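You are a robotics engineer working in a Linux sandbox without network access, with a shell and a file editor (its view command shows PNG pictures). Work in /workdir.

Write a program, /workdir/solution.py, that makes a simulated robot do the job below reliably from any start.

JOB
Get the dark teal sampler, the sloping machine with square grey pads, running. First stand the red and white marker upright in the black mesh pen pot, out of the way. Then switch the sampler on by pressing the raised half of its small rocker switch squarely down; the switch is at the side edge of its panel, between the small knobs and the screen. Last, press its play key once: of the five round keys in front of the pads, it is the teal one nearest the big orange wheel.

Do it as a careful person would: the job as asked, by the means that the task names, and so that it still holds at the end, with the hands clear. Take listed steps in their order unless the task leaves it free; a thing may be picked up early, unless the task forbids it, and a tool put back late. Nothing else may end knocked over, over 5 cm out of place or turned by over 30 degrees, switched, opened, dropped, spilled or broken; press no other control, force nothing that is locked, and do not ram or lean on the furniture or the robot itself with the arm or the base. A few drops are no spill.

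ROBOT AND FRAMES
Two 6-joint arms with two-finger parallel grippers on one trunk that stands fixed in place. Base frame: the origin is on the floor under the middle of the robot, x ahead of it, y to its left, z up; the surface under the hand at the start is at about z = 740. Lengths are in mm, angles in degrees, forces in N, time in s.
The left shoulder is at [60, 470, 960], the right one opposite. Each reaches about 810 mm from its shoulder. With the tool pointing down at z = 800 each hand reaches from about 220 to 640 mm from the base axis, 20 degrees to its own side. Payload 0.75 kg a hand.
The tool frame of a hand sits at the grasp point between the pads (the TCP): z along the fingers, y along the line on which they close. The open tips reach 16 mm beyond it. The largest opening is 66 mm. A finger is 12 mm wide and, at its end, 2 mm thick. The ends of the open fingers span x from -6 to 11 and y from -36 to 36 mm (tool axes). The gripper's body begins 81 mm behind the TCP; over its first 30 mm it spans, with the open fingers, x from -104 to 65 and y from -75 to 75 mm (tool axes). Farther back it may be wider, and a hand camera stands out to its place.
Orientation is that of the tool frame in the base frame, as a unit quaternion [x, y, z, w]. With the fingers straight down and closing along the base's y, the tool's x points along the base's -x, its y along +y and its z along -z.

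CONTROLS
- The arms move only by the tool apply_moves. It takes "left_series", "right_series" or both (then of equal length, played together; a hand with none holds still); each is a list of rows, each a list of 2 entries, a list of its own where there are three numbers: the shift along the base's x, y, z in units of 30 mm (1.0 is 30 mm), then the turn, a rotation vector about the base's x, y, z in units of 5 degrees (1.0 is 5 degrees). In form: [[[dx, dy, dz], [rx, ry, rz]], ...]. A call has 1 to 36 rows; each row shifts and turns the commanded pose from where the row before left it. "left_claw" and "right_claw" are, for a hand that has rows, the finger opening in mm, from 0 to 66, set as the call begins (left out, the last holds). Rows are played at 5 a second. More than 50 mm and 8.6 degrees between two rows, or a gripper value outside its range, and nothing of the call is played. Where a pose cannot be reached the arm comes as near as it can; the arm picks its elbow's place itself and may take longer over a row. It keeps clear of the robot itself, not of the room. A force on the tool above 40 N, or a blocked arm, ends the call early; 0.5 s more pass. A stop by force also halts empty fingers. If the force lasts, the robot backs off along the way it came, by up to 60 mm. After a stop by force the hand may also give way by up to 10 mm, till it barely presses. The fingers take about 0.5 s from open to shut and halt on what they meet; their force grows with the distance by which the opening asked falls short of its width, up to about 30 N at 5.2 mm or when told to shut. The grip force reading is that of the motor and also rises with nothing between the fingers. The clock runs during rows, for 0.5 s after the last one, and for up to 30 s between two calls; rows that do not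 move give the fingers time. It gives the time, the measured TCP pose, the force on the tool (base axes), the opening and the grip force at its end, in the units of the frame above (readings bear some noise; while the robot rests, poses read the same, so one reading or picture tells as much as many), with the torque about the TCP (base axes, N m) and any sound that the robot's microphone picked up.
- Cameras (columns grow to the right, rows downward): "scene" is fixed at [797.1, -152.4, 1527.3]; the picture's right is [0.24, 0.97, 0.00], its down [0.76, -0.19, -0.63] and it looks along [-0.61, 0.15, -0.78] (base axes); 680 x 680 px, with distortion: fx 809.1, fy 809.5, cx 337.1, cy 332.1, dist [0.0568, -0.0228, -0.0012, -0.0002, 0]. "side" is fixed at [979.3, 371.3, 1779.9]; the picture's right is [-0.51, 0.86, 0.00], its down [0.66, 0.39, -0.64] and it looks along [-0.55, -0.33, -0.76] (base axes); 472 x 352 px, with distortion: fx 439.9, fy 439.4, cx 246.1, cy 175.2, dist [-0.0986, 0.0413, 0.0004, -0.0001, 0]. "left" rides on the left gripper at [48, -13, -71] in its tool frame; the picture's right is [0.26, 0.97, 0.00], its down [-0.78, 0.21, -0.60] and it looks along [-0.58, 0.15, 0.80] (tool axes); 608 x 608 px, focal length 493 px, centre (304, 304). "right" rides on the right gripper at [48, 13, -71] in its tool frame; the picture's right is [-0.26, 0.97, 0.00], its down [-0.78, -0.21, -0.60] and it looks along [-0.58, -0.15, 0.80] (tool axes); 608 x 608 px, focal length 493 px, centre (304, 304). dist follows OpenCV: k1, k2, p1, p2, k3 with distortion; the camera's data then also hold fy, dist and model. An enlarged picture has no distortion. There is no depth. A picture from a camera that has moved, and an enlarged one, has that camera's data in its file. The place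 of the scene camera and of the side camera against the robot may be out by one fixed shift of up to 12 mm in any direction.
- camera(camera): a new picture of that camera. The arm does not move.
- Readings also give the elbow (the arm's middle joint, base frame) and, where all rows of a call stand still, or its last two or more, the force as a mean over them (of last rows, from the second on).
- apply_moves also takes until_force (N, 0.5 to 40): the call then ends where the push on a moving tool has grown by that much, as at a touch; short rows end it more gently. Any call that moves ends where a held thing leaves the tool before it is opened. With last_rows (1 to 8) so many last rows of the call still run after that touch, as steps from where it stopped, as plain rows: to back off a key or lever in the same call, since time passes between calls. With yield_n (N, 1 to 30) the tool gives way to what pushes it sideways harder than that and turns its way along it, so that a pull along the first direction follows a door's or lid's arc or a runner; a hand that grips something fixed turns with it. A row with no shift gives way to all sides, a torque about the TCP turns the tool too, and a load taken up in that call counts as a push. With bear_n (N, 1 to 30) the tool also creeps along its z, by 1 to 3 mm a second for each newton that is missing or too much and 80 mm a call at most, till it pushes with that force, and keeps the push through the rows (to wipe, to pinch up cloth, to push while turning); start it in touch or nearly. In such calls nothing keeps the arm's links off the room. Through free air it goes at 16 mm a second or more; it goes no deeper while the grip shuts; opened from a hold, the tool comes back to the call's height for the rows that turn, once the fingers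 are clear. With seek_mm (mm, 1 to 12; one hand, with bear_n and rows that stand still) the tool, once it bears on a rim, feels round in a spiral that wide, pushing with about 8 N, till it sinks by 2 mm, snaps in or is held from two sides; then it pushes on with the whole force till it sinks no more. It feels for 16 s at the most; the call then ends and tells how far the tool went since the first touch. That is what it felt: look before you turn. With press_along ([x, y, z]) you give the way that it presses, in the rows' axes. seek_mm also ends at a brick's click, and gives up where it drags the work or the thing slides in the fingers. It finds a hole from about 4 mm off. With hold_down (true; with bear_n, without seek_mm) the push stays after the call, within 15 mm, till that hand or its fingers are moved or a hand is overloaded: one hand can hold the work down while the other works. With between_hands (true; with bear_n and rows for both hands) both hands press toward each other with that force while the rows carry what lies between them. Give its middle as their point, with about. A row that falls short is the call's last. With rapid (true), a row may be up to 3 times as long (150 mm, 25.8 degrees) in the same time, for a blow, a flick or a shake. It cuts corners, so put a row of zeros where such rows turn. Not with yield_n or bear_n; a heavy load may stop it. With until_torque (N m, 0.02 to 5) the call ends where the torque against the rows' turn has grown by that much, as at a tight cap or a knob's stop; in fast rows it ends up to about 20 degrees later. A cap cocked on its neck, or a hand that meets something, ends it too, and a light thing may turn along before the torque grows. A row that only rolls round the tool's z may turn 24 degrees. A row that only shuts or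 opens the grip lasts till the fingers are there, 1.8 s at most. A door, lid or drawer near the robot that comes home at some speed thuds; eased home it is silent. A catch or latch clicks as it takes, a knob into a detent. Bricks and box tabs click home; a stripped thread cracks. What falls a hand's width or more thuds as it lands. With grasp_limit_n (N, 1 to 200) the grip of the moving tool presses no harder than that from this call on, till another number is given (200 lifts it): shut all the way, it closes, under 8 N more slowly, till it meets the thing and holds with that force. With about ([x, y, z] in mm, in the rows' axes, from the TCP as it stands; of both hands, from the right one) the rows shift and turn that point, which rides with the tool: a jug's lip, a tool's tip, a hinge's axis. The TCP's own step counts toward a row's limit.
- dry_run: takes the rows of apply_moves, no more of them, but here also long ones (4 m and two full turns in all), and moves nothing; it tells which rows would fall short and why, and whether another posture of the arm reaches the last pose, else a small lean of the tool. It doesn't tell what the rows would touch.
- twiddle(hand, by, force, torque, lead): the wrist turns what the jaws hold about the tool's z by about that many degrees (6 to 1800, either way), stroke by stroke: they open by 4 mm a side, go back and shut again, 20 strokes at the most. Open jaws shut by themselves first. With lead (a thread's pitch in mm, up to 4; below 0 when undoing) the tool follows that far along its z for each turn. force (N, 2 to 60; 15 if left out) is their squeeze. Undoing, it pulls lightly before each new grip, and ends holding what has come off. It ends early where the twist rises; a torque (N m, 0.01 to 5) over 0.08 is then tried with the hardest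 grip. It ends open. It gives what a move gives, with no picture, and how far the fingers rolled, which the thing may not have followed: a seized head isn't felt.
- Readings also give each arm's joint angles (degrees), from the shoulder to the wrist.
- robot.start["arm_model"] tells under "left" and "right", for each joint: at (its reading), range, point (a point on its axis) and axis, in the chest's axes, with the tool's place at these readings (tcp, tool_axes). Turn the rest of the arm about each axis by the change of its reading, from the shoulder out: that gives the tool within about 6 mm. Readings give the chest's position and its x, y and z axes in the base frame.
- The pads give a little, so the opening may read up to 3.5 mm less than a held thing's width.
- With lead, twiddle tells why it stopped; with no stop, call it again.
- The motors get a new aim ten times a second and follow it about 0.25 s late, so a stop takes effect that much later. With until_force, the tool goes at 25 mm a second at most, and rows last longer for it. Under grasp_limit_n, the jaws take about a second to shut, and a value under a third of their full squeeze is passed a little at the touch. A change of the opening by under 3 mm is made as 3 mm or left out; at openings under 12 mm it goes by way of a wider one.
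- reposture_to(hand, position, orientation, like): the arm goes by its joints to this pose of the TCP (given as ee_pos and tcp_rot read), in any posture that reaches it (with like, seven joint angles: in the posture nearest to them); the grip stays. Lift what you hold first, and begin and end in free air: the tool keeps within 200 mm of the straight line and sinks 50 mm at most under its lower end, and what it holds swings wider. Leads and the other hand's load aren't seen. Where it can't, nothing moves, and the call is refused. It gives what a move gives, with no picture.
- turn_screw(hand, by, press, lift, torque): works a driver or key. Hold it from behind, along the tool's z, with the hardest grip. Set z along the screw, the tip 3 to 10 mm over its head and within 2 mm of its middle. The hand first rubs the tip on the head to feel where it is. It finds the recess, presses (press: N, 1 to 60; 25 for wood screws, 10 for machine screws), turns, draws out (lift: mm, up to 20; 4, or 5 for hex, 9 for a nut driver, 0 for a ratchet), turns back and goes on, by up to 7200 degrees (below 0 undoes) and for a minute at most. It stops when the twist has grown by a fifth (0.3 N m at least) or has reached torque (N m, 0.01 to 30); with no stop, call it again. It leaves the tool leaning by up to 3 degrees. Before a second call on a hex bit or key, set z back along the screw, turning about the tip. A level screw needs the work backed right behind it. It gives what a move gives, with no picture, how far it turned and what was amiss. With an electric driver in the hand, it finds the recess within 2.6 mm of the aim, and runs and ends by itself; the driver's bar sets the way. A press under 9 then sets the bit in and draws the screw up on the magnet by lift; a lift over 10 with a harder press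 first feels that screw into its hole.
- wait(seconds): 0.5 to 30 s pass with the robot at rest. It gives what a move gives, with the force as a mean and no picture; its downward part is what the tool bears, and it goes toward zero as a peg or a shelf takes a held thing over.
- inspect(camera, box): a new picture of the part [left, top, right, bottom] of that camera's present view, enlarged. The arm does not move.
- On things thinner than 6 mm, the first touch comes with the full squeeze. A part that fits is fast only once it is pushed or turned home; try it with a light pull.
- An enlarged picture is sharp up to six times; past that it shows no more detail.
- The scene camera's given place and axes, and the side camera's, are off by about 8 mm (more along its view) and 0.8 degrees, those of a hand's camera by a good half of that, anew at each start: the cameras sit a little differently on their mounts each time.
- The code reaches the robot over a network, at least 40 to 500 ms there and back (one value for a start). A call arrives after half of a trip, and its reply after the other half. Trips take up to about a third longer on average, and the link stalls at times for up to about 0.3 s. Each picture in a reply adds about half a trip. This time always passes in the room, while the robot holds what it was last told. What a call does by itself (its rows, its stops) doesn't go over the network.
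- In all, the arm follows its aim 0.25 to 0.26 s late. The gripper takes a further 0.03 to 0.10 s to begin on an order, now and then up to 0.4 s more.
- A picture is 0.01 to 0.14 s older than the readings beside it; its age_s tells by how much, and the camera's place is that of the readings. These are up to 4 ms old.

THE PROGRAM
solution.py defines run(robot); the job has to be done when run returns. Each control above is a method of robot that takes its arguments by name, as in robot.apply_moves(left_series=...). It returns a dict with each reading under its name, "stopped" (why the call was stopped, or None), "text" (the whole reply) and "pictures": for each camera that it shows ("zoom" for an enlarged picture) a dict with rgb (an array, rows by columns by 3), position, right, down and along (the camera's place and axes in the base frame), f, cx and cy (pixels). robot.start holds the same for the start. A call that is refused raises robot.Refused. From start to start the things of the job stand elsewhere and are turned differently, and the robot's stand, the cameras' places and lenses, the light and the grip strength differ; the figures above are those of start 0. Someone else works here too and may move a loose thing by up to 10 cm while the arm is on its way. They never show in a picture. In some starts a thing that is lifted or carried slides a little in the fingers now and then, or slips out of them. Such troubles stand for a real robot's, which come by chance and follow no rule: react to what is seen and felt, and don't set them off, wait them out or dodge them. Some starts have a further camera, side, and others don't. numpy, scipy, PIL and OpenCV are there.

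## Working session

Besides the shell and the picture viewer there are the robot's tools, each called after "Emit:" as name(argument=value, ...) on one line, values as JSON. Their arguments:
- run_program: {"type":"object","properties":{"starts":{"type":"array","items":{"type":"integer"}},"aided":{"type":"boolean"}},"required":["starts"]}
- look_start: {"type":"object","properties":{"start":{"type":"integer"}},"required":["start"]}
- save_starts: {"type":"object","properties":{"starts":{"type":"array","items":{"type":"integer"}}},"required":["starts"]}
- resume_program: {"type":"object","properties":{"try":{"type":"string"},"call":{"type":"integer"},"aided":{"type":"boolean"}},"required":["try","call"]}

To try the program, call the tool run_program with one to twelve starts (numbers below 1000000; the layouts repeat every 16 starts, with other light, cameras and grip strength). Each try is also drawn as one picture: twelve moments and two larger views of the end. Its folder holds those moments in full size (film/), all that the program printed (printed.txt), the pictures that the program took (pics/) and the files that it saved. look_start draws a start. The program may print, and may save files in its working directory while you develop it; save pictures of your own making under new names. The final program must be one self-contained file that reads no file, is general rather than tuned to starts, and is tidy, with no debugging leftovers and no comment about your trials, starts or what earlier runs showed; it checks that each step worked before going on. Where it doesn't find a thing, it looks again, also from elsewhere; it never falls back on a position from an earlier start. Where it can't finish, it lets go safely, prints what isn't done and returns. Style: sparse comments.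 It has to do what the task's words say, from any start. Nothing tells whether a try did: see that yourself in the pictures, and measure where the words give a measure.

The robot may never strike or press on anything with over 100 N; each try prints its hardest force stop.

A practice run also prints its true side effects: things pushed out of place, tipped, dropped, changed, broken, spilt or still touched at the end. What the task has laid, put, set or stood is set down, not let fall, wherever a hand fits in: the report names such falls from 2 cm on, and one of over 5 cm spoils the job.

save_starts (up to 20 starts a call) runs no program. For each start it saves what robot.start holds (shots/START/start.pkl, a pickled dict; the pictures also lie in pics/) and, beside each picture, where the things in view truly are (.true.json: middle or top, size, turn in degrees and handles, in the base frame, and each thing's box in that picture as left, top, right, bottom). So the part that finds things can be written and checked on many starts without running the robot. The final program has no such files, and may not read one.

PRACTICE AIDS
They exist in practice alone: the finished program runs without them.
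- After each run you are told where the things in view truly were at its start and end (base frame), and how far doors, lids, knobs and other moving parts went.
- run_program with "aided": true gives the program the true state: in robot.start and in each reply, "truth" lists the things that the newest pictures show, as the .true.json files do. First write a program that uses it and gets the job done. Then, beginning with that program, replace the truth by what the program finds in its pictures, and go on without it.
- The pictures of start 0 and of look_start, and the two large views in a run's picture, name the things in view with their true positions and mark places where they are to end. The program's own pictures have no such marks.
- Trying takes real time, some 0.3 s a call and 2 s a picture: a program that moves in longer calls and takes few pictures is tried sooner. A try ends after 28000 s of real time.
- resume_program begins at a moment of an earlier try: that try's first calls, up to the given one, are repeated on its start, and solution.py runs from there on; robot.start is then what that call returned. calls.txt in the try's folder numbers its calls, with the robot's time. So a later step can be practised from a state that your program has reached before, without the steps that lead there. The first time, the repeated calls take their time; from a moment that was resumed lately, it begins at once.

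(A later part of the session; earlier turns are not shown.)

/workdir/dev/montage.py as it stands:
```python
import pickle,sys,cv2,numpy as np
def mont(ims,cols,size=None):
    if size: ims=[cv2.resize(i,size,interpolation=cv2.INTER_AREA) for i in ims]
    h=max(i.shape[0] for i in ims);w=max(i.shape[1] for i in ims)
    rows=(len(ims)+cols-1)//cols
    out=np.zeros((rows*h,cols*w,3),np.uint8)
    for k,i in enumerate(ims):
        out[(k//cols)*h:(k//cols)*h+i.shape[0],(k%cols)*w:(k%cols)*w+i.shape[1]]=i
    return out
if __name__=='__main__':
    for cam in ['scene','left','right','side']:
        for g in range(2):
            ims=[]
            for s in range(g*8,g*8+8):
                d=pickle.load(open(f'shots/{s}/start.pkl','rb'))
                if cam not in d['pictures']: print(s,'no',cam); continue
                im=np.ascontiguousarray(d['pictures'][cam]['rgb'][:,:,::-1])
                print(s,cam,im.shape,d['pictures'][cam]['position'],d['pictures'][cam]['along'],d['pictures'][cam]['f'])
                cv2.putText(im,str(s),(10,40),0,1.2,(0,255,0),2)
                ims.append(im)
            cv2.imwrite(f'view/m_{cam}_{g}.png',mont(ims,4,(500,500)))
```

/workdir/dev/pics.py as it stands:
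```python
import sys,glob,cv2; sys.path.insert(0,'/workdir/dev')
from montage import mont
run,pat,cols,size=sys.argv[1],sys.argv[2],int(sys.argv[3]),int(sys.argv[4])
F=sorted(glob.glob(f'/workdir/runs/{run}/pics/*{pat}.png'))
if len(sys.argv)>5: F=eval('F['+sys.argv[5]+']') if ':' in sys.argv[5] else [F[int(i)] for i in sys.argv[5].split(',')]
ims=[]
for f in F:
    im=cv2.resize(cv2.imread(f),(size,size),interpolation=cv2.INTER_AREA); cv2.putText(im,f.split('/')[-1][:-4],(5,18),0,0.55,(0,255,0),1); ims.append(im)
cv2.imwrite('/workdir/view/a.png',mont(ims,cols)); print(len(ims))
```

Emit:
run_program(starts=[2,4,8,13,3], aided=true)

```text
start 2: the program ran to its end; ended at 178 s after 72 calls; force stops 0; side effects: none; picture: runs/022_start2/film.png
truly, at the start (base frame, mm): marker pen middle [304.0, 139.0, 749.0], turned -158.0 degrees; pen pot top [305.0, 251.0, 744.0], turned 153.0 degrees; sampler power switch middle [568.0, 17.0, 822.0], turned to -12.0 degrees (shut -12.0, open 12.0); sampler play key middle [514.0, -196.0, 807.0], slid to -0.0 (shut 0.0, open 2.0); pen pot middle [305.0, 251.0, 789.0], turned 153.0 degrees; sampler tempo wheel middle [464.0, -50.0, 814.0], turned to 90.0 degrees (shut 0.0, open 270.0); sampler bar key middle [466.0, -96.0, 806.0], slid to -0.0 (shut 0.0, open 2.0); sampler step key middle [475.0, -116.0, 806.0], slid to -0.0 (shut 0.0, open 2.0); sampler loop key middle [489.0, -85.0, 808.0], slid to -0.0 (shut 0.0, open 2.0); sampler tap key middle [485.0, -136.0, 806.0], slid to -0.0 (shut 0.0, open 2.0); sampler song key middle [499.0, -105.0, 808.0], slid to -0.0 (shut 0.0, open 2.0); drinking glass middle [466.0, 236.0, 799.0], turned -90.0 degrees; sampler record gain knob middle [513.0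, -9.0, 823.0], turned to 135.0 degrees (shut 0.0, open 270.0); sampler undo key middle [494.0, -155.0, 806.0], slid to -0.0 (shut 0.0, open 2.0); sampler trim key middle [508.0, -125.0, 808.0], slid to -0.0 (shut 0.0, open 2.0); sampler volume knob middle [529.0, -42.0, 823.0], turned to 135.0 degrees (shut 0.0, open 270.0)
truly, at the end (base frame, mm): marker pen middle [306.0, 271.0, 811.0], turned -94.0 degrees; sampler power switch middle [569.0, 17.0, 823.0], turned to 12.0 degrees (shut -12.0, open 12.0); sampler play key middle [514.0, -196.0, 807.0], slid to -0.0 (shut 0.0, open 2.0); computer mouse scroll wheel middle [342.0, 370.0, 767.0], turned to -0.0 degrees (shut 0.0, open 360.0); computer mouse middle [315.0, 369.0, 761.0], turned -92.0 degrees; charging pad middle [412.0, 450.0, 745.0], turned -90.0 degrees; pen pot middle [305.0, 251.0, 789.0], turned 153.0 degrees; computer keyboard enter key middle [306.0, 604.0, 750.0], slid to -0.0 (shut 0.0, open 2.0); midi keyboard middle d key middle [576.0, 428.0, 794.0], turned to -0.0 degrees (shut 0.0, open 3.0); sampler erase key middle [581.0, -341.0, 807.0], slid to -0.0 (shut 0.0, open 2.0); sampler save key middle [564.0, -305.0, 807.0], slid to -0.0 (shut 0.0, open 2.0); pad controller pad eleven middle [468.0, -604.0, 762.0], slid to -0.0 (shut 0.0, open 2.0); midi keyboard tenor a key middle [581.0, 498.0, 794.0], turned to -0.0 degrees (shut 0.0, open 3.0); midi keyboard middle c key middle [588.0, 453.0, 794.0], turned to -0.0 degrees (shut 0.0, open 3.0); midi keyboard tenor b key middle [587.0, 473.0, 794.0], turned to -0.0 degrees (shut 0.0, open 3.0); drinking glass middle [466.0, 236.0, 799.0], turned -90.0 degrees
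truly, parts that move: sampler power switch turns from -12 (shut) to 12 (open) degrees: -12 at the start, -12 to 12 on the way, 12 at the end; sampler play key slides from 0 (shut) to 2 (open) mm: -0 at the start, -0 to -0 on the way, -0 at the end; sampler tempo wheel turns from 0 (shut) to 270 (open) degrees: 90 at the start, 90 to 90 on the way, 90 at the end; sampler bar key slides from 0 (shut) to 2 (open) mm: -0 at the start, -0 to -0 on the way, -0 at the end; sampler step key slides from 0 (shut) to 2 (open) mm: -0 at the start, -0 to -0 on the way, -0 at the end; sampler loop key slides from 0 (shut) to 2 (open) mm: -0 at the start, -0 to -0 on the way, -0 at the end; sampler tap key slides from 0 (shut) to 2 (open) mm: -0 at the start, -0 to -0 on the way, -0 at the end; sampler song key slides from 0 (shut) to 2 (open) mm: -0 at the start, -0 to -0 on the way, -0 at the end
press l 7 clicks 1
press r 5.5 clicks 1
Done: the marker stands in the pot, the sampler is on and its play key was pressed.
calls 73 pics 24 cpu 11

start 4: the program ran to its end; ended at 116 s after 56 calls; force stops 0; side effects: none; picture: runs/022_start4/film.png
truly, at the start (base frame, mm): marker pen middle [288.0, -66.0, 749.0], turned 31.0 degrees; sampler power switch middle [484.0, -389.0, 822.0], turned to -12.0 degrees (shut -12.0, open 12.0); sampler play key middle [296.0, -502.0, 807.0], slid to -0.0 (shut 0.0, open 2.0); looper track four key middle [577.0, -573.0, 993.0], slid to -0.0 (shut 0.0, open 2.0); sampler decay slider middle [384.0, -457.0, 819.0], slid to 4.0 (shut 0.0, open 50.0); sampler attack slider middle [397.0, -434.0, 820.0], slid to 8.0 (shut 0.0, open 50.0); sampler filter slider middle [400.0, -491.0, 822.0], slid to 30.0 (shut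 0.0, open 50.0); sampler volume knob middle [415.0, -404.0, 823.0], turned to 135.0 degrees (shut 0.0, open 270.0); sampler tune knob middle [462.0, -421.0, 828.0], turned to 135.0 degrees (shut 0.0, open 270.0); looper track three key middle [640.0, -503.0, 993.0], slid to -0.0 (shut 0.0, open 2.0); sampler song key middle [349.0, -427.0, 808.0], slid to -0.0 (shut 0.0, open 2.0); sampler trim key middle [342.0, -447.0, 808.0], slid to -0.0 (shut 0.0, open 2.0); sampler record gain knob middle [428.0, -369.0, 823.0], turned to 135.0 degrees (shut 0.0, open 270.0); sampler loop key middle [357.0, -406.0, 808.0], slid to -0.0 (shut 0.0, open 2.0); sampler load key middle [334.0, -468.0, 808.0], slid to -0.0 (shut 0.0, open 2.0); sampler decay reset key middle [456.0, -484.0, 820.0], slid to -0.0 (shut 0.0, open 2.0)
truly, at the end (base frame, mm): marker pen middle [512.0, -56.0, 811.0], turned -16.0 degrees; sampler power switch middle [485.0, -390.0, 823.0], turned to 12.0 degrees (shut -12.0, open 12.0); sampler play key middle [296.0, -502.0, 807.0], slid to -0.0 (shut 0.0, open 2.0); sampler decay slider middle [384.0, -457.0, 819.0], slid to 4.0 (shut 0.0, open 50.0); sampler filter slider middle [400.0, -491.0, 822.0], slid to 30.0 (shut 0.0, open 50.0); sampler attack slider middle [397.0, -434.0, 820.0], slid to 8.0 (shut 0.0, open 50.0); sampler load key middle [334.0, -468.0, 808.0], slid to -0.0 (shut 0.0, open 2.0); sampler trim key middle [342.0, -447.0, 808.0], slid to -0.0 (shut 0.0, open 2.0); sampler song key middle [349.0, -427.0, 808.0], slid to -0.0 (shut 0.0, open 2.0); sampler pad one middle [342.0, -519.0, 812.0], slid to -0.0 (shut 0.0, open 2.0); sampler undo key middle [310.0, -459.0, 806.0], slid to -0.0 (shut 0.0, open 2.0); sampler tap key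 middle [318.0, -438.0, 806.0], slid to -0.0 (shut 0.0, open 2.0); sampler volume knob middle [415.0, -404.0, 823.0], turned to 135.0 degrees (shut 0.0, open 270.0); sampler step key middle [325.0, -418.0, 806.0], slid to -0.0 (shut 0.0, open 2.0); sampler loop key middle [357.0, -406.0, 808.0], slid to -0.0 (shut 0.0, open 2.0); sampler pad six middle [384.0, -534.0, 817.0], slid to -0.0 (shut 0.0, open 2.0)
truly, parts that move: sampler power switch turns from -12 (shut) to 12 (open) degrees: -12 at the start, -12 to 12 on the way, 12 at the end; sampler play key slides from 0 (shut) to 2 (open) mm: -0 at the start, -0 to -0 on the way, -0 at the end; looper track four key slides from 0 (shut) to 2 (open) mm: -0 at the start, -0 to -0 on the way, -0 at the end; sampler decay slider slides from 0 (shut) to 50 (open) mm: 4 at the start, 4 to 4 on the way, 4 at the end; sampler attack slider slides from 0 (shut) to 50 (open) mm: 8 at the start, 8 to 8 on the way, 8 at the end; sampler filter slider slides from 0 (shut) to 50 (open) mm: 30 at the start, 30 to 30 on the way, 30 at the end; sampler volume knob turns from 0 (shut) to 270 (open) degrees: 135 at the start, 135 to 135 on the way, 135 at the end; sampler tune knob turns from 0 (shut) to 270 (open) degrees: 135 at the start, 135 to 135 on the way, 135 at the end
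press r 7 clicks 1
press r 5.5 clicks 1
Done: the marker stands in the pot, the sampler is on and its play key was pressed.
calls 57 pics 16 cpu 7

start 8: the program ran to its end; ended at 198 s after 71 calls; force stops 0; side effects: none; picture: runs/022_start8/film.png
truly, at the start (base frame, mm): marker pen middle [231.0, 61.0, 749.0], turned 93.0 degrees; pen pot top [278.0, 234.0, 744.0], turned 121.0 degrees; sampler power switch middle [568.0, 17.0, 822.0], turned to -12.0 degrees (shut -12.0, open 12.0); sampler play key middle [514.0, -196.0, 807.0], slid to -0.0 (shut 0.0, open 2.0); sampler bar key middle [466.0, -96.0, 806.0], slid to -0.0 (shut 0.0, open 2.0); sampler step key middle [475.0, -116.0, 806.0], slid to -0.0 (shut 0.0, open 2.0); sampler tempo wheel middle [464.0, -50.0, 814.0], turned to 90.0 degrees (shut 0.0, open 270.0); pen pot middle [278.0, 234.0, 789.0], turned 121.0 degrees; sampler tap key middle [485.0, -135.0, 806.0], slid to -0.0 (shut 0.0, open 2.0); sampler undo key middle [494.0, -155.0, 806.0], slid to -0.0 (shut 0.0, open 2.0); sampler loop key middle [490.0, -85.0, 808.0], slid to -0.0 (shut 0.0, open 2.0); sampler song key middle [499.0, -105.0, 808.0], slid to -0.0 (shut 0.0, open 2.0); sampler trim key middle [508.0, -125.0, 808.0], slid to -0.0 (shut 0.0, open 2.0); drinking glass middle [466.0, 236.0, 799.0], turned -90.0 degrees; sampler load key middle [517.0, -144.0, 808.0], slid to -0.0 (shut 0.0, open 2.0); sampler record gain knob middle [513.0, -8.0, 823.0], turned to 135.0 degrees (shut 0.0, open 270.0)
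truly, at the end (base frame, mm): marker pen middle [276.0, 253.0, 811.0], turned -95.0 degrees; pen pot top [278.0, 234.0, 744.0], turned 121.0 degrees; sampler power switch middle [568.0, 17.0, 823.0], turned to 12.0 degrees (shut -12.0, open 12.0); sampler play key middle [514.0, -196.0, 807.0], slid to -0.0 (shut 0.0, open 2.0); computer mouse scroll wheel middle [342.0, 371.0, 767.0], turned to -0.0 degrees (shut 0.0, open 360.0); computer mouse middle [315.0, 369.0, 761.0], turned -92.0 degrees; charging pad middle [412.0, 450.0, 745.0], turned -90.0 degrees; computer keyboard close bracket key middle [328.0, 597.0, 751.0], slid to -0.0 (shut 0.0, open 2.0); computer keyboard delete key middle [349.0, 601.0, 753.0], slid to -0.0 (shut 0.0, open 2.0); pen pot middle [278.0, 234.0, 789.0], turned 121.0 degrees; computer keyboard up key middle [287.0, 589.0, 748.0], slid to -0.0 (shut 0.0, open 2.0); computer keyboard right key middle [266.0, 585.0, 747.0], slid to -0.0 (shut 0.0, open 2.0); computer keyboard enter key middle [306.0, 604.0, 750.0], slid to -0.0 (shut 0.0, open 2.0); computer keyboard open bracket key middle [324.0, 618.0, 751.0], slid to -0.0 (shut 0.0, open 2.0); computer keyboard minus key middle [345.0, 622.0, 753.0], slid to -0.0 (shut 0.0, open 2.0); computer keyboard slash key middle [283.0, 610.0, 748.0], slid to -0.0 (shut 0.0, open 2.0)
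truly, parts that move: sampler power switch turns from -12 (shut) to 12 (open) degrees: -12 at the start, -12 to 12 on the way, 12 at the end; sampler play key slides from 0 (shut) to 2 (open) mm: -0 at the start, -0 to -0 on the way, -0 at the end; sampler bar key slides from 0 (shut) to 2 (open) mm: -0 at the start, -0 to -0 on the way, -0 at the end; sampler step key slides from 0 (shut) to 2 (open) mm: -0 at the start, -0 to -0 on the way, -0 at the end; sampler tempo wheel turns from 0 (shut) to 270 (open) degrees: 90 at the start, 90 to 90 on the way, 90 at the end; sampler tap key slides from 0 (shut) to 2 (open) mm: -0 at the start, -0 to -0 on the way, -0 at the end; sampler undo key slides from 0 (shut) to 2 (open) mm: -0 at the start, -0 to -0 on the way, -0 at the end; sampler loop key slides from 0 (shut) to 2 (open) mm: -0 at the start, -0 to -0 on the way, -0 at the end
press l 7 clicks 1
press r 5.5 clicks 1
Done: the marker stands in the pot, the sampler is on and its play key was pressed.
calls 72 pics 23 cpu 13

start 13: the program ran to its end; ended at 185 s after 66 calls; force stops 0; side effects: none; picture: runs/022_start13/film.png
truly, at the start (base frame, mm): marker pen middle [351.0, 47.0, 749.0], turned -10.0 degrees; pen pot top [411.0, 141.0, 744.0], turned 76.0 degrees; sampler power switch middle [618.0, -33.0, 822.0], turned to -12.0 degrees (shut -12.0, open 12.0); sampler play key middle [564.0, -246.0, 807.0], slid to -0.0 (shut 0.0, open 2.0); pen pot middle [411.0, 141.0, 789.0], turned 76.0 degrees; drinking glass middle [516.0, 186.0, 799.0], turned -90.0 degrees; computer mouse scroll wheel middle [392.0, 321.0, 767.0], turned to -0.0 degrees (shut 0.0, open 360.0); computer mouse middle [365.0, 319.0, 761.0],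 turned -92.0 degrees; sampler tempo wheel middle [514.0, -100.0, 814.0], turned to 90.0 degrees (shut 0.0, open 270.0); sampler bar key middle [516.0, -146.0, 806.0], slid to -0.0 (shut 0.0, open 2.0); sampler step key middle [525.0, -166.0, 806.0], slid to -0.0 (shut 0.0, open 2.0); sampler tap key middle [535.0, -185.0, 806.0], slid to -0.0 (shut 0.0, open 2.0); sampler loop key middle [540.0, -135.0, 808.0], slid to -0.0 (shut 0.0, open 2.0); sampler record gain knob middle [563.0, -58.0, 823.0], turned to 135.0 degrees (shut 0.0, open 270.0); sampler undo key middle [544.0, -205.0, 806.0], slid to -0.0 (shut 0.0, open 2.0); sampler song key middle [549.0, -155.0, 808.0], slid to -0.0 (shut 0.0, open 2.0)
truly, at the end (base frame, mm): marker pen middle [422.0, 155.0, 811.0], turned -120.0 degrees; pen pot top [413.0, 139.0, 744.0], turned 76.0 degrees; sampler power switch middle [618.0, -33.0, 822.0], turned to -12.0 degrees (shut -12.0, open 12.0); sampler play key middle [564.0, -246.0, 807.0], slid to -0.0 (shut 0.0, open 2.0); computer mouse scroll wheel middle [392.0, 321.0, 767.0], turned to -0.0 degrees (shut 0.0, open 360.0); computer keyboard enter key middle [356.0, 554.0, 750.0], slid to -0.0 (shut 0.0, open 2.0); computer mouse middle [365.0, 319.0, 761.0], turned -92.0 degrees; charging pad middle [462.0, 400.0, 745.0], turned -90.0 degrees; pad controller pad eleven middle [518.0, -654.0, 762.0], slid to -0.0 (shut 0.0, open 2.0); computer keyboard middle [333.0, 670.0, 746.0], turned -79.0 degrees; computer keyboard space key middle [289.0, 672.0, 747.0], slid to -0.0 (shut 0.0, open 2.0); midi keyboard tenor a key middle [631.0, 448.0, 794.0], turned to -0.0 degrees (shut 0.0, open 3.0); midi keyboard tenor g key middle [631.0, 472.0, 794.0], turned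 to -0.0 degrees (shut 0.0, open 3.0); midi keyboard middle d key middle [626.0, 378.0, 794.0], turned to -0.0 degrees (shut 0.0, open 3.0); midi keyboard tenor b key middle [637.0, 423.0, 794.0], turned to -0.0 degrees (shut 0.0, open 3.0); midi keyboard middle c key middle [638.0, 403.0, 794.0], turned to -0.0 degrees (shut 0.0, open 3.0)
truly, parts that move: sampler power switch turns from -12 (shut) to 12 (open) degrees: -12 at the start, -12 to -12 on the way, -12 at the end; sampler play key slides from 0 (shut) to 2 (open) mm: -0 at the start, -0 to -0 on the way, -0 at the end; computer mouse scroll wheel turns from 0 (shut) to 360 (open) degrees: -0 at the start, -0 to -0 on the way, -0 at the end; sampler tempo wheel turns from 0 (shut) to 270 (open) degrees: 90 at the start, 90 to 90 on the way, 90 at the end; sampler bar key slides from 0 (shut) to 2 (open) mm: -0 at the start, -0 to -0 on the way, -0 at the end; sampler step key slides from 0 (shut) to 2 (open) mm: -0 at the start, -0 to -0 on the way, -0 at the end; sampler tap key slides from 0 (shut) to 2 (open) mm: -0 at the start, -0 to -0 on the way, -0 at the end; sampler loop key slides from 0 (shut) to 2 (open) mm: -0 at the start, -0 to -0 on the way, -0 at the end
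Stopped, as the right camera does not get the sampler's panel in view: the sampler is not switched on, the play key is not pressed
calls 67 pics 27 cpu 11

start 3: the program ran to its end; ended at 144 s after 62 calls; force stops 0; side effects: none; picture: runs/022_start3/film.png
truly, at the start (base frame, mm): marker pen middle [333.0, 116.0, 749.0], turned -179.0 degrees; pen pot top [272.0, 219.0, 744.0], turned 96.0 degrees; sampler power switch middle [568.0, -33.0, 822.0], turned to -12.0 degrees (shut -12.0, open 12.0); sampler play key middle [514.0, -246.0, 807.0], slid to -0.0 (shut 0.0, open 2.0); sampler tempo wheel middle [464.0, -100.0, 814.0], turned to 90.0 degrees (shut 0.0, open 270.0); sampler bar key middle [466.0, -146.0, 806.0], slid to -0.0 (shut 0.0, open 2.0); sampler step key middle [475.0, -166.0, 806.0], slid to -0.0 (shut 0.0, open 2.0); sampler loop key middle [490.0, -135.0, 808.0], slid to -0.0 (shut 0.0, open 2.0); pen pot middle [272.0, 219.0, 789.0], turned 96.0 degrees; drinking glass middle [466.0, 186.0, 799.0], turned -90.0 degrees; sampler tap key middle [485.0, -185.0, 806.0], slid to -0.0 (shut 0.0, open 2.0); sampler song key middle [499.0, -155.0, 808.0], slid to -0.0 (shut 0.0, open 2.0); sampler record gain knob middle [513.0, -58.0, 823.0], turned to 135.0 degrees (shut 0.0, open 270.0); sampler undo key middle [494.0, -205.0, 806.0], slid to -0.0 (shut 0.0, open 2.0); sampler trim key middle [508.0, -175.0, 808.0], slid to -0.0 (shut 0.0, open 2.0); sampler volume knob middle [529.0, -92.0, 823.0], turned to 135.0 degrees (shut 0.0, open 270.0)
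truly, at the end (base frame, mm): marker pen middle [277.0, 237.0, 811.0], turned 90.0 degrees; pen pot top [272.0, 219.0, 744.0], turned 96.0 degrees; sampler power switch middle [568.0, -33.0, 822.0], turned to -12.0 degrees (shut -12.0, open 12.0); sampler play key middle [514.0, -246.0, 807.0], slid to -0.0 (shut 0.0, open 2.0); computer mouse scroll wheel middle [342.0, 321.0, 767.0], turned to -0.0 degrees (shut 0.0, open 360.0); computer keyboard close bracket key middle [328.0, 547.0, 751.0], slid to -0.0 (shut 0.0, open 2.0); computer keyboard delete key middle [349.0, 551.0, 753.0], slid to -0.0 (shut 0.0, open 2.0); computer keyboard up key middle [287.0, 539.0, 748.0], slid to -0.0 (shut 0.0, open 2.0); computer keyboard enter key middle [306.0, 554.0, 750.0], slid to -0.0 (shut 0.0, open 2.0); charging pad middle [412.0, 400.0, 745.0], turned -90.0 degrees; computer mouse middle [315.0, 319.0, 761.0], turned -92.0 degrees; computer keyboard right key middle [266.0, 535.0, 747.0], slid to -0.0 (shut 0.0, open 2.0); computer keyboard open bracket key middle [324.0, 568.0, 751.0], slid to -0.0 (shut 0.0, open 2.0); computer keyboard minus key middle [345.0, 572.0, 753.0], slid to -0.0 (shut 0.0, open 2.0); computer keyboard slash key middle [283.0, 560.0, 748.0], slid to -0.0 (shut 0.0, open 2.0); computer keyboard down key middle [262.0, 556.0, 747.0], slid to -0.0 (shut 0.0, open 2.0)
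truly, parts that move: sampler power switch turns from -12 (shut) to 12 (open) degrees: -12 at the start, -12 to -12 on the way, -12 at the end; sampler play key slides from 0 (shut) to 2 (open) mm: -0 at the start, -0 to -0 on the way, -0 at the end; sampler tempo wheel turns from 0 (shut) to 270 (open) degrees: 90 at the start, 90 to 90 on the way, 90 at the end; sampler bar key slides from 0 (shut) to 2 (open) mm: -0 at the start, -0 to -0 on the way, -0 at the end; sampler step key slides from 0 (shut) to 2 (open) mm: -0 at the start, -0 to -0 on the way, -0 at the end; sampler loop key slides from 0 (shut) to 2 (open) mm: -0 at the start, -0 to -0 on the way, -0 at the end; sampler tap key slides from 0 (shut) to 2 (open) mm: -0 at the start, -0 to -0 on the way, -0 at the end; sampler song key slides from 0 (shut) to 2 (open) mm: -0 at the start, -0 to -0 on the way, -0 at the end
Stopped, as the right camera does not get the sampler's panel in view: the sampler is not switched on, the play key is not pressed
calls 63 pics 26 cpu 11
```

```bash
cd /workdir && grep -v "fit \|reply \[\]" runs/022_start13/notes.txt | sed -n '/fingers left [0-9]/,$p' | sed 's/ band .*//' | cut -c1-170; grep "fit\|PANEL\|travel" runs/022_start3/notes.txt | sed 's/ band .*//' | tail -22 | cut -c1-200; python3 dev/pics.py 022_start13 right 5 320
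```

```text
#18 t=48 fingers left 54
#19 t=52 travel l [  53.1   16.5   90.   -29.6   62.6 -131.3] at [414.5 142.2 971.4] miss [-0.1 -1.2 -0.4]
#20 t=52 find_pot [407.  140.  737.8] 0.90 m [351.  47. 749.]/-10 p [411. 141. 789.]/76
#21 t=55 travel l [  65.    22.9   88.1  -30.8   58.4 -129.4] at [349.3  56.7 932.2] miss [0.5 0.3 0.4]
#22 t=55 find_marker [343.6  46.2 746.8] m [351.  47. 749.]/-10 p [411. 141. 789.]/76
#22 t=55 pick plan left 26 [301.6  53.8 755.7] held [  26.   -0.    3. -105.   -0.   35.] lean -0
#22 t=55 pick plan right 31 [301.6  53.8 755.7] held [  26.   -0.    3. -105.   -0.   35.] lean -0
#22 t=55 pick plan left 26 [301.6  53.8 755.7] held [  26.   -0.    3. -105.   -0.   35.] lean -0
#24 t=67 travel l [ 66.   30.5  96.5 -16.   46.2  66.2] at [286.9  55.6 814.6] miss [-0.4 -0.8  0.7]
#25 t=67 MARK 0.96 [346.5  47.6 747.5] ax [ 98. -17.   0.] moved [3.1 3.5] m [351.  47. 749.]/-10 p [411. 141. 789.]/76
#26 t=69 line l [299.2  55.9 777. ] miss [0.1 0.1 0.5] [-0.1  0.2  0.1] F [-5.3, 11.4, 5.1] op 41.9 
#27 t=69 MARK 0.97 [346.1  47.6 748.2] ax [ 98. -18.  -0.] moved [0.9 0.6] m [351.  47. 749.]/-10 p [411. 141. 789.]/76
#28 t=71 line l [304.2  55.1 755.7] miss [-0.3 -1.   1.5] [-0.1  0.1 -0. ] F [-8.7, 13.8, 8.5] op 42.2 
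#29 t=71 MARK 0.97 [345.9  47.6 748.6] ax [ 98. -18.  -0.] moved [0.5 0.4] m [351.  47. 749.]/-10 p [411. 141. 789.]/76
#31 t=76 line l [305.9  53.8 811.9] miss [-0.1  1.  -2. ] [ 0.2 -0.1  0.1] F [-1.0, 0.1, -9.4] op 15.5 
#32 t=76 MARK 0.98 [346.9  47.8 801.5] ax [ 99. -17.   0.] moved [1.6 1. ] m [351.  47. 802.]/-9 p [411. 141. 789.]/76
#32 t=76 HOLD [  27.   -0.    2. -104.    1.   35.] 15.5
#33 t=83 travel l [ 60.8  43.9  59.9 -55.2 110.2 -63.2] at [413.9 151.5 975.6] miss [ 0.1 -0.7  0.3]
#34 t=83 MARK 0.98 [415.1 152.3 932.8] ax [ -7. -13. -99.] moved [1.9 5.5] m [419. 155. 934.]/-115 p [411. 141. 789.]/76
#34 t=83 HOLD [  27.   -0.    0. -102.    1.   40.] 15.5
#35 t=86 line l [411.3 147.3 955.8] miss [ 0.  -0.5 -1.5] [-0.2 -0.3  0.3] F [2.4, -3.0, 4.2] op 15.5 
#36 t=88 line l [411.3 147.3 875.8] miss [-0.8 -0.2  0.1] [-0.4  0.  -0.2] F [2.6, -3.3, 4.6] op 15.5 
#37 t=88 MARK 0.98 [411.1 147.5 833.8] ax [ -8. -14. -99.] moved [0.5 0.8] m [415. 150. 834.]/-117 p [411. 141. 789.]/76
#37 t=88 HOLD [  27.   -1.   -0. -102.    1.   39.] 15.5
#38 t=91 line l [411.3 147.3 851.4] miss [ 0.8 -2.4  2.3] [-0.1  0.1 -0.3] F [-9.9, 17.5, 7.5] op 15.5 
#40 t=96 line l [384.5 100.5 897.7] miss [ 0.2 -0.7 -2.2] [0.1 0.2 0. ] F [-10.2, 23.4, 2.2] op 41.5 
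#41 t=99 travel l [  52.2   29.9   61.1  -21.8   92.2 -111.7] at [419.9 127.9 998.7] miss [ 0.8 -0.4 -0.7]
#43 t=105 travel l [  61.7   -2.3  118.6  -51.1   44.1 -101.9] at [348.2 163.9 987. ] miss [ 0.3  0.2 -0.5]
#44 t=105 find_pot [406.  137.  737.8] 0.72 m [422. 155. 811.]/-120 p [413. 139. 789.]/76
#44 t=105 STANDS True m [422. 155. 811.]/-120 p [413. 139. 789.]/76
#44 t=105 press plan left inf False None
#44 t=105 press plan right 35 [ 49.  11. -87.] [  8.1 -34.1  15.4]
#46 t=117 travel l [  5.  -16.5 102.7  -0.   93.9  -0.1] at [ 329.4  446.2 1084.8] miss [-0.6 -0.2 -0.2]
#48 t=123 travel r [22.6 33.5 57.2 25.5 74.1 64.6] at [ 552.8 -176.   999.7] miss [ 0.4 -0.7 -0.3]
#49 t=123 NO PANEL right
#50 t=129 travel r [ 31.2  20.2  82.5  -1.   37.3 161.5] at [ 557.5 -171.2  999.4] miss [-0.2 -0.2 -2.7]
#51 t=129 NO PANEL right
#52 t=134 travel r [ 10.1  17.4 105.2  82.1  39.   66.6] at [ 552.2 -257.5  968.9] miss [ 1.1 -0.9 -0.3]
#53 t=134 NO PANEL right
#55 t=149 travel r [  37.9   37.7   49.   -25.1   77.6 -106.4] at [ 569.9 -176.4 1004.9] miss [-0.6  0.9  0.6]
#56 t=149 NO PANEL right
#57 t=154 travel r [ 40.2  14.9  98.1 -46.4  40.7 -72.9] at [ 514.1 -209.5  975.6] miss [-0.3  0.5 -0. ]
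#58 t=154 NO PANEL right
#59 t=159 travel r [  19.1   15.5   97.5   15.1   28.4 -142. ] at [ 560.7 -270.9  961.5] miss [-1.  -0.7 -1.6]
#60 t=159 NO PANEL right
#61 t=163 travel r [   6.7   40.5   58.1   29.2   74.3 -113.8] at [ 610.6 -311.   931.1] miss [0.5 0.3 0.8]
#62 t=163 NO PANEL right
#63 t=170 travel r [  48.1   30.1   71.2  -41.6   54.3 -156.5] at [ 531.9 -106.3  989.8] miss [ 0.  -0.6  0.4]
#64 t=170 NO PANEL right
#65 t=177 travel r [  42.7   11.1  124.1 -104.7   33.7   -4.7] at [ 475.7 -233.6  930. ] miss [ 1.8 -0.  -2.2]
#66 t=177 NO PANEL right
#67 t=185 travel r [  5.  -16.5 102.7  -0.   93.9  -0.1] at [ 329.2 -445.3 1085.8] miss [-0.8  1.3  0.8]
#42 t=88 travel l [  5.  -16.5 102.6  -0.   93.9  -0. ] at [ 328.8  448.2 1086.8] miss [-1.1  1.6  1.8]
#43 t=88 fit left 4 dq [-1.6  0.9 -0.4 -1.2  0.  -1.6] mnt [ 0.3  0.3 -0.3] [-1.4  0.6 -0.5] org [584.6 -16.2 813. ] 26.6 res [0.4 0.5 0.3 0.6] fing 0.13
#43 t=88 fit right 1 dq [10.8  0.6 -0.2  5.8 -2.3 14.1] mnt [-0.  -0.1  0.3] [ 1.2 12.1  1.9] org [584.6 -16.2 813. ] 26.6 res [0.5] fing -1.00
#44 t=94 travel r [ 22.5  37.3  49.   25.6  79.1 104.4] at [ 562.4 -170.  1004.3] miss [ 0.9  0.7 -4. ]
#45 t=94 NO PANEL right
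#46 t=98 travel r [ 33.4  12.4  94.4  -1.1  33.2 161.6] at [ 510.1 -175.   998.6] miss [-0.3  0.6 -2.3]
#47 t=98 NO PANEL right
#48 t=102 travel r [19.4 13.  97.5 45.5 44.5 72.5] at [ 503.1 -208.   992.8] miss [-0.3 -0.4  0.8]
#49 t=102 NO PANEL right
#51 t=112 travel r [  43.3   40.8   42.7  -25.6   81.8 -144.9] at [ 545.4 -129.6 1007. ] miss [-1.  -0.  -0.7]
#52 t=112 NO PANEL right
#53 t=116 travel r [  46.5   14.8   94.4  -44.9   46.1 -113. ] at [ 488.9 -166.3  994.3] miss [ 0.9  0.3 -0.3]
#54 t=116 NO PANEL right
#55 t=120 travel r [  20.1    8.4  108.    18.5   25.4 -146.4] at [ 516.1 -273.2  960.8] miss [-0.9 -0.  -0.9]
#56 t=120 NO PANEL right
#57 t=125 travel r [ 13.7  43.9  43.   21.1  99.8 -56.4] at [ 553.5 -277.   966.9] miss [-0.9 -1.   1.1]
#58 t=125 NO PANEL right
#59 t=131 travel r [ 15.7   6.  124.8  94.9  36.   13. ] at [ 458.3 -235.2  957.7] miss [ 0.3  1.3 -0.2]
#60 t=131 NO PANEL right
#61 t=137 travel r [ 50.2  41.3  46.9 -21.1  98.3  15.8] at [ 448.9 -116.7  969.7] miss [ 1.4 -0.3 -0.8]
#62 t=137 NO PANEL right
#63 t=144 travel r [  5.  -16.5 102.7   0.   93.9  -0.1] at [ 329.5 -447.  1084.9] miss [-0.4 -0.6 -0.1]
11
```

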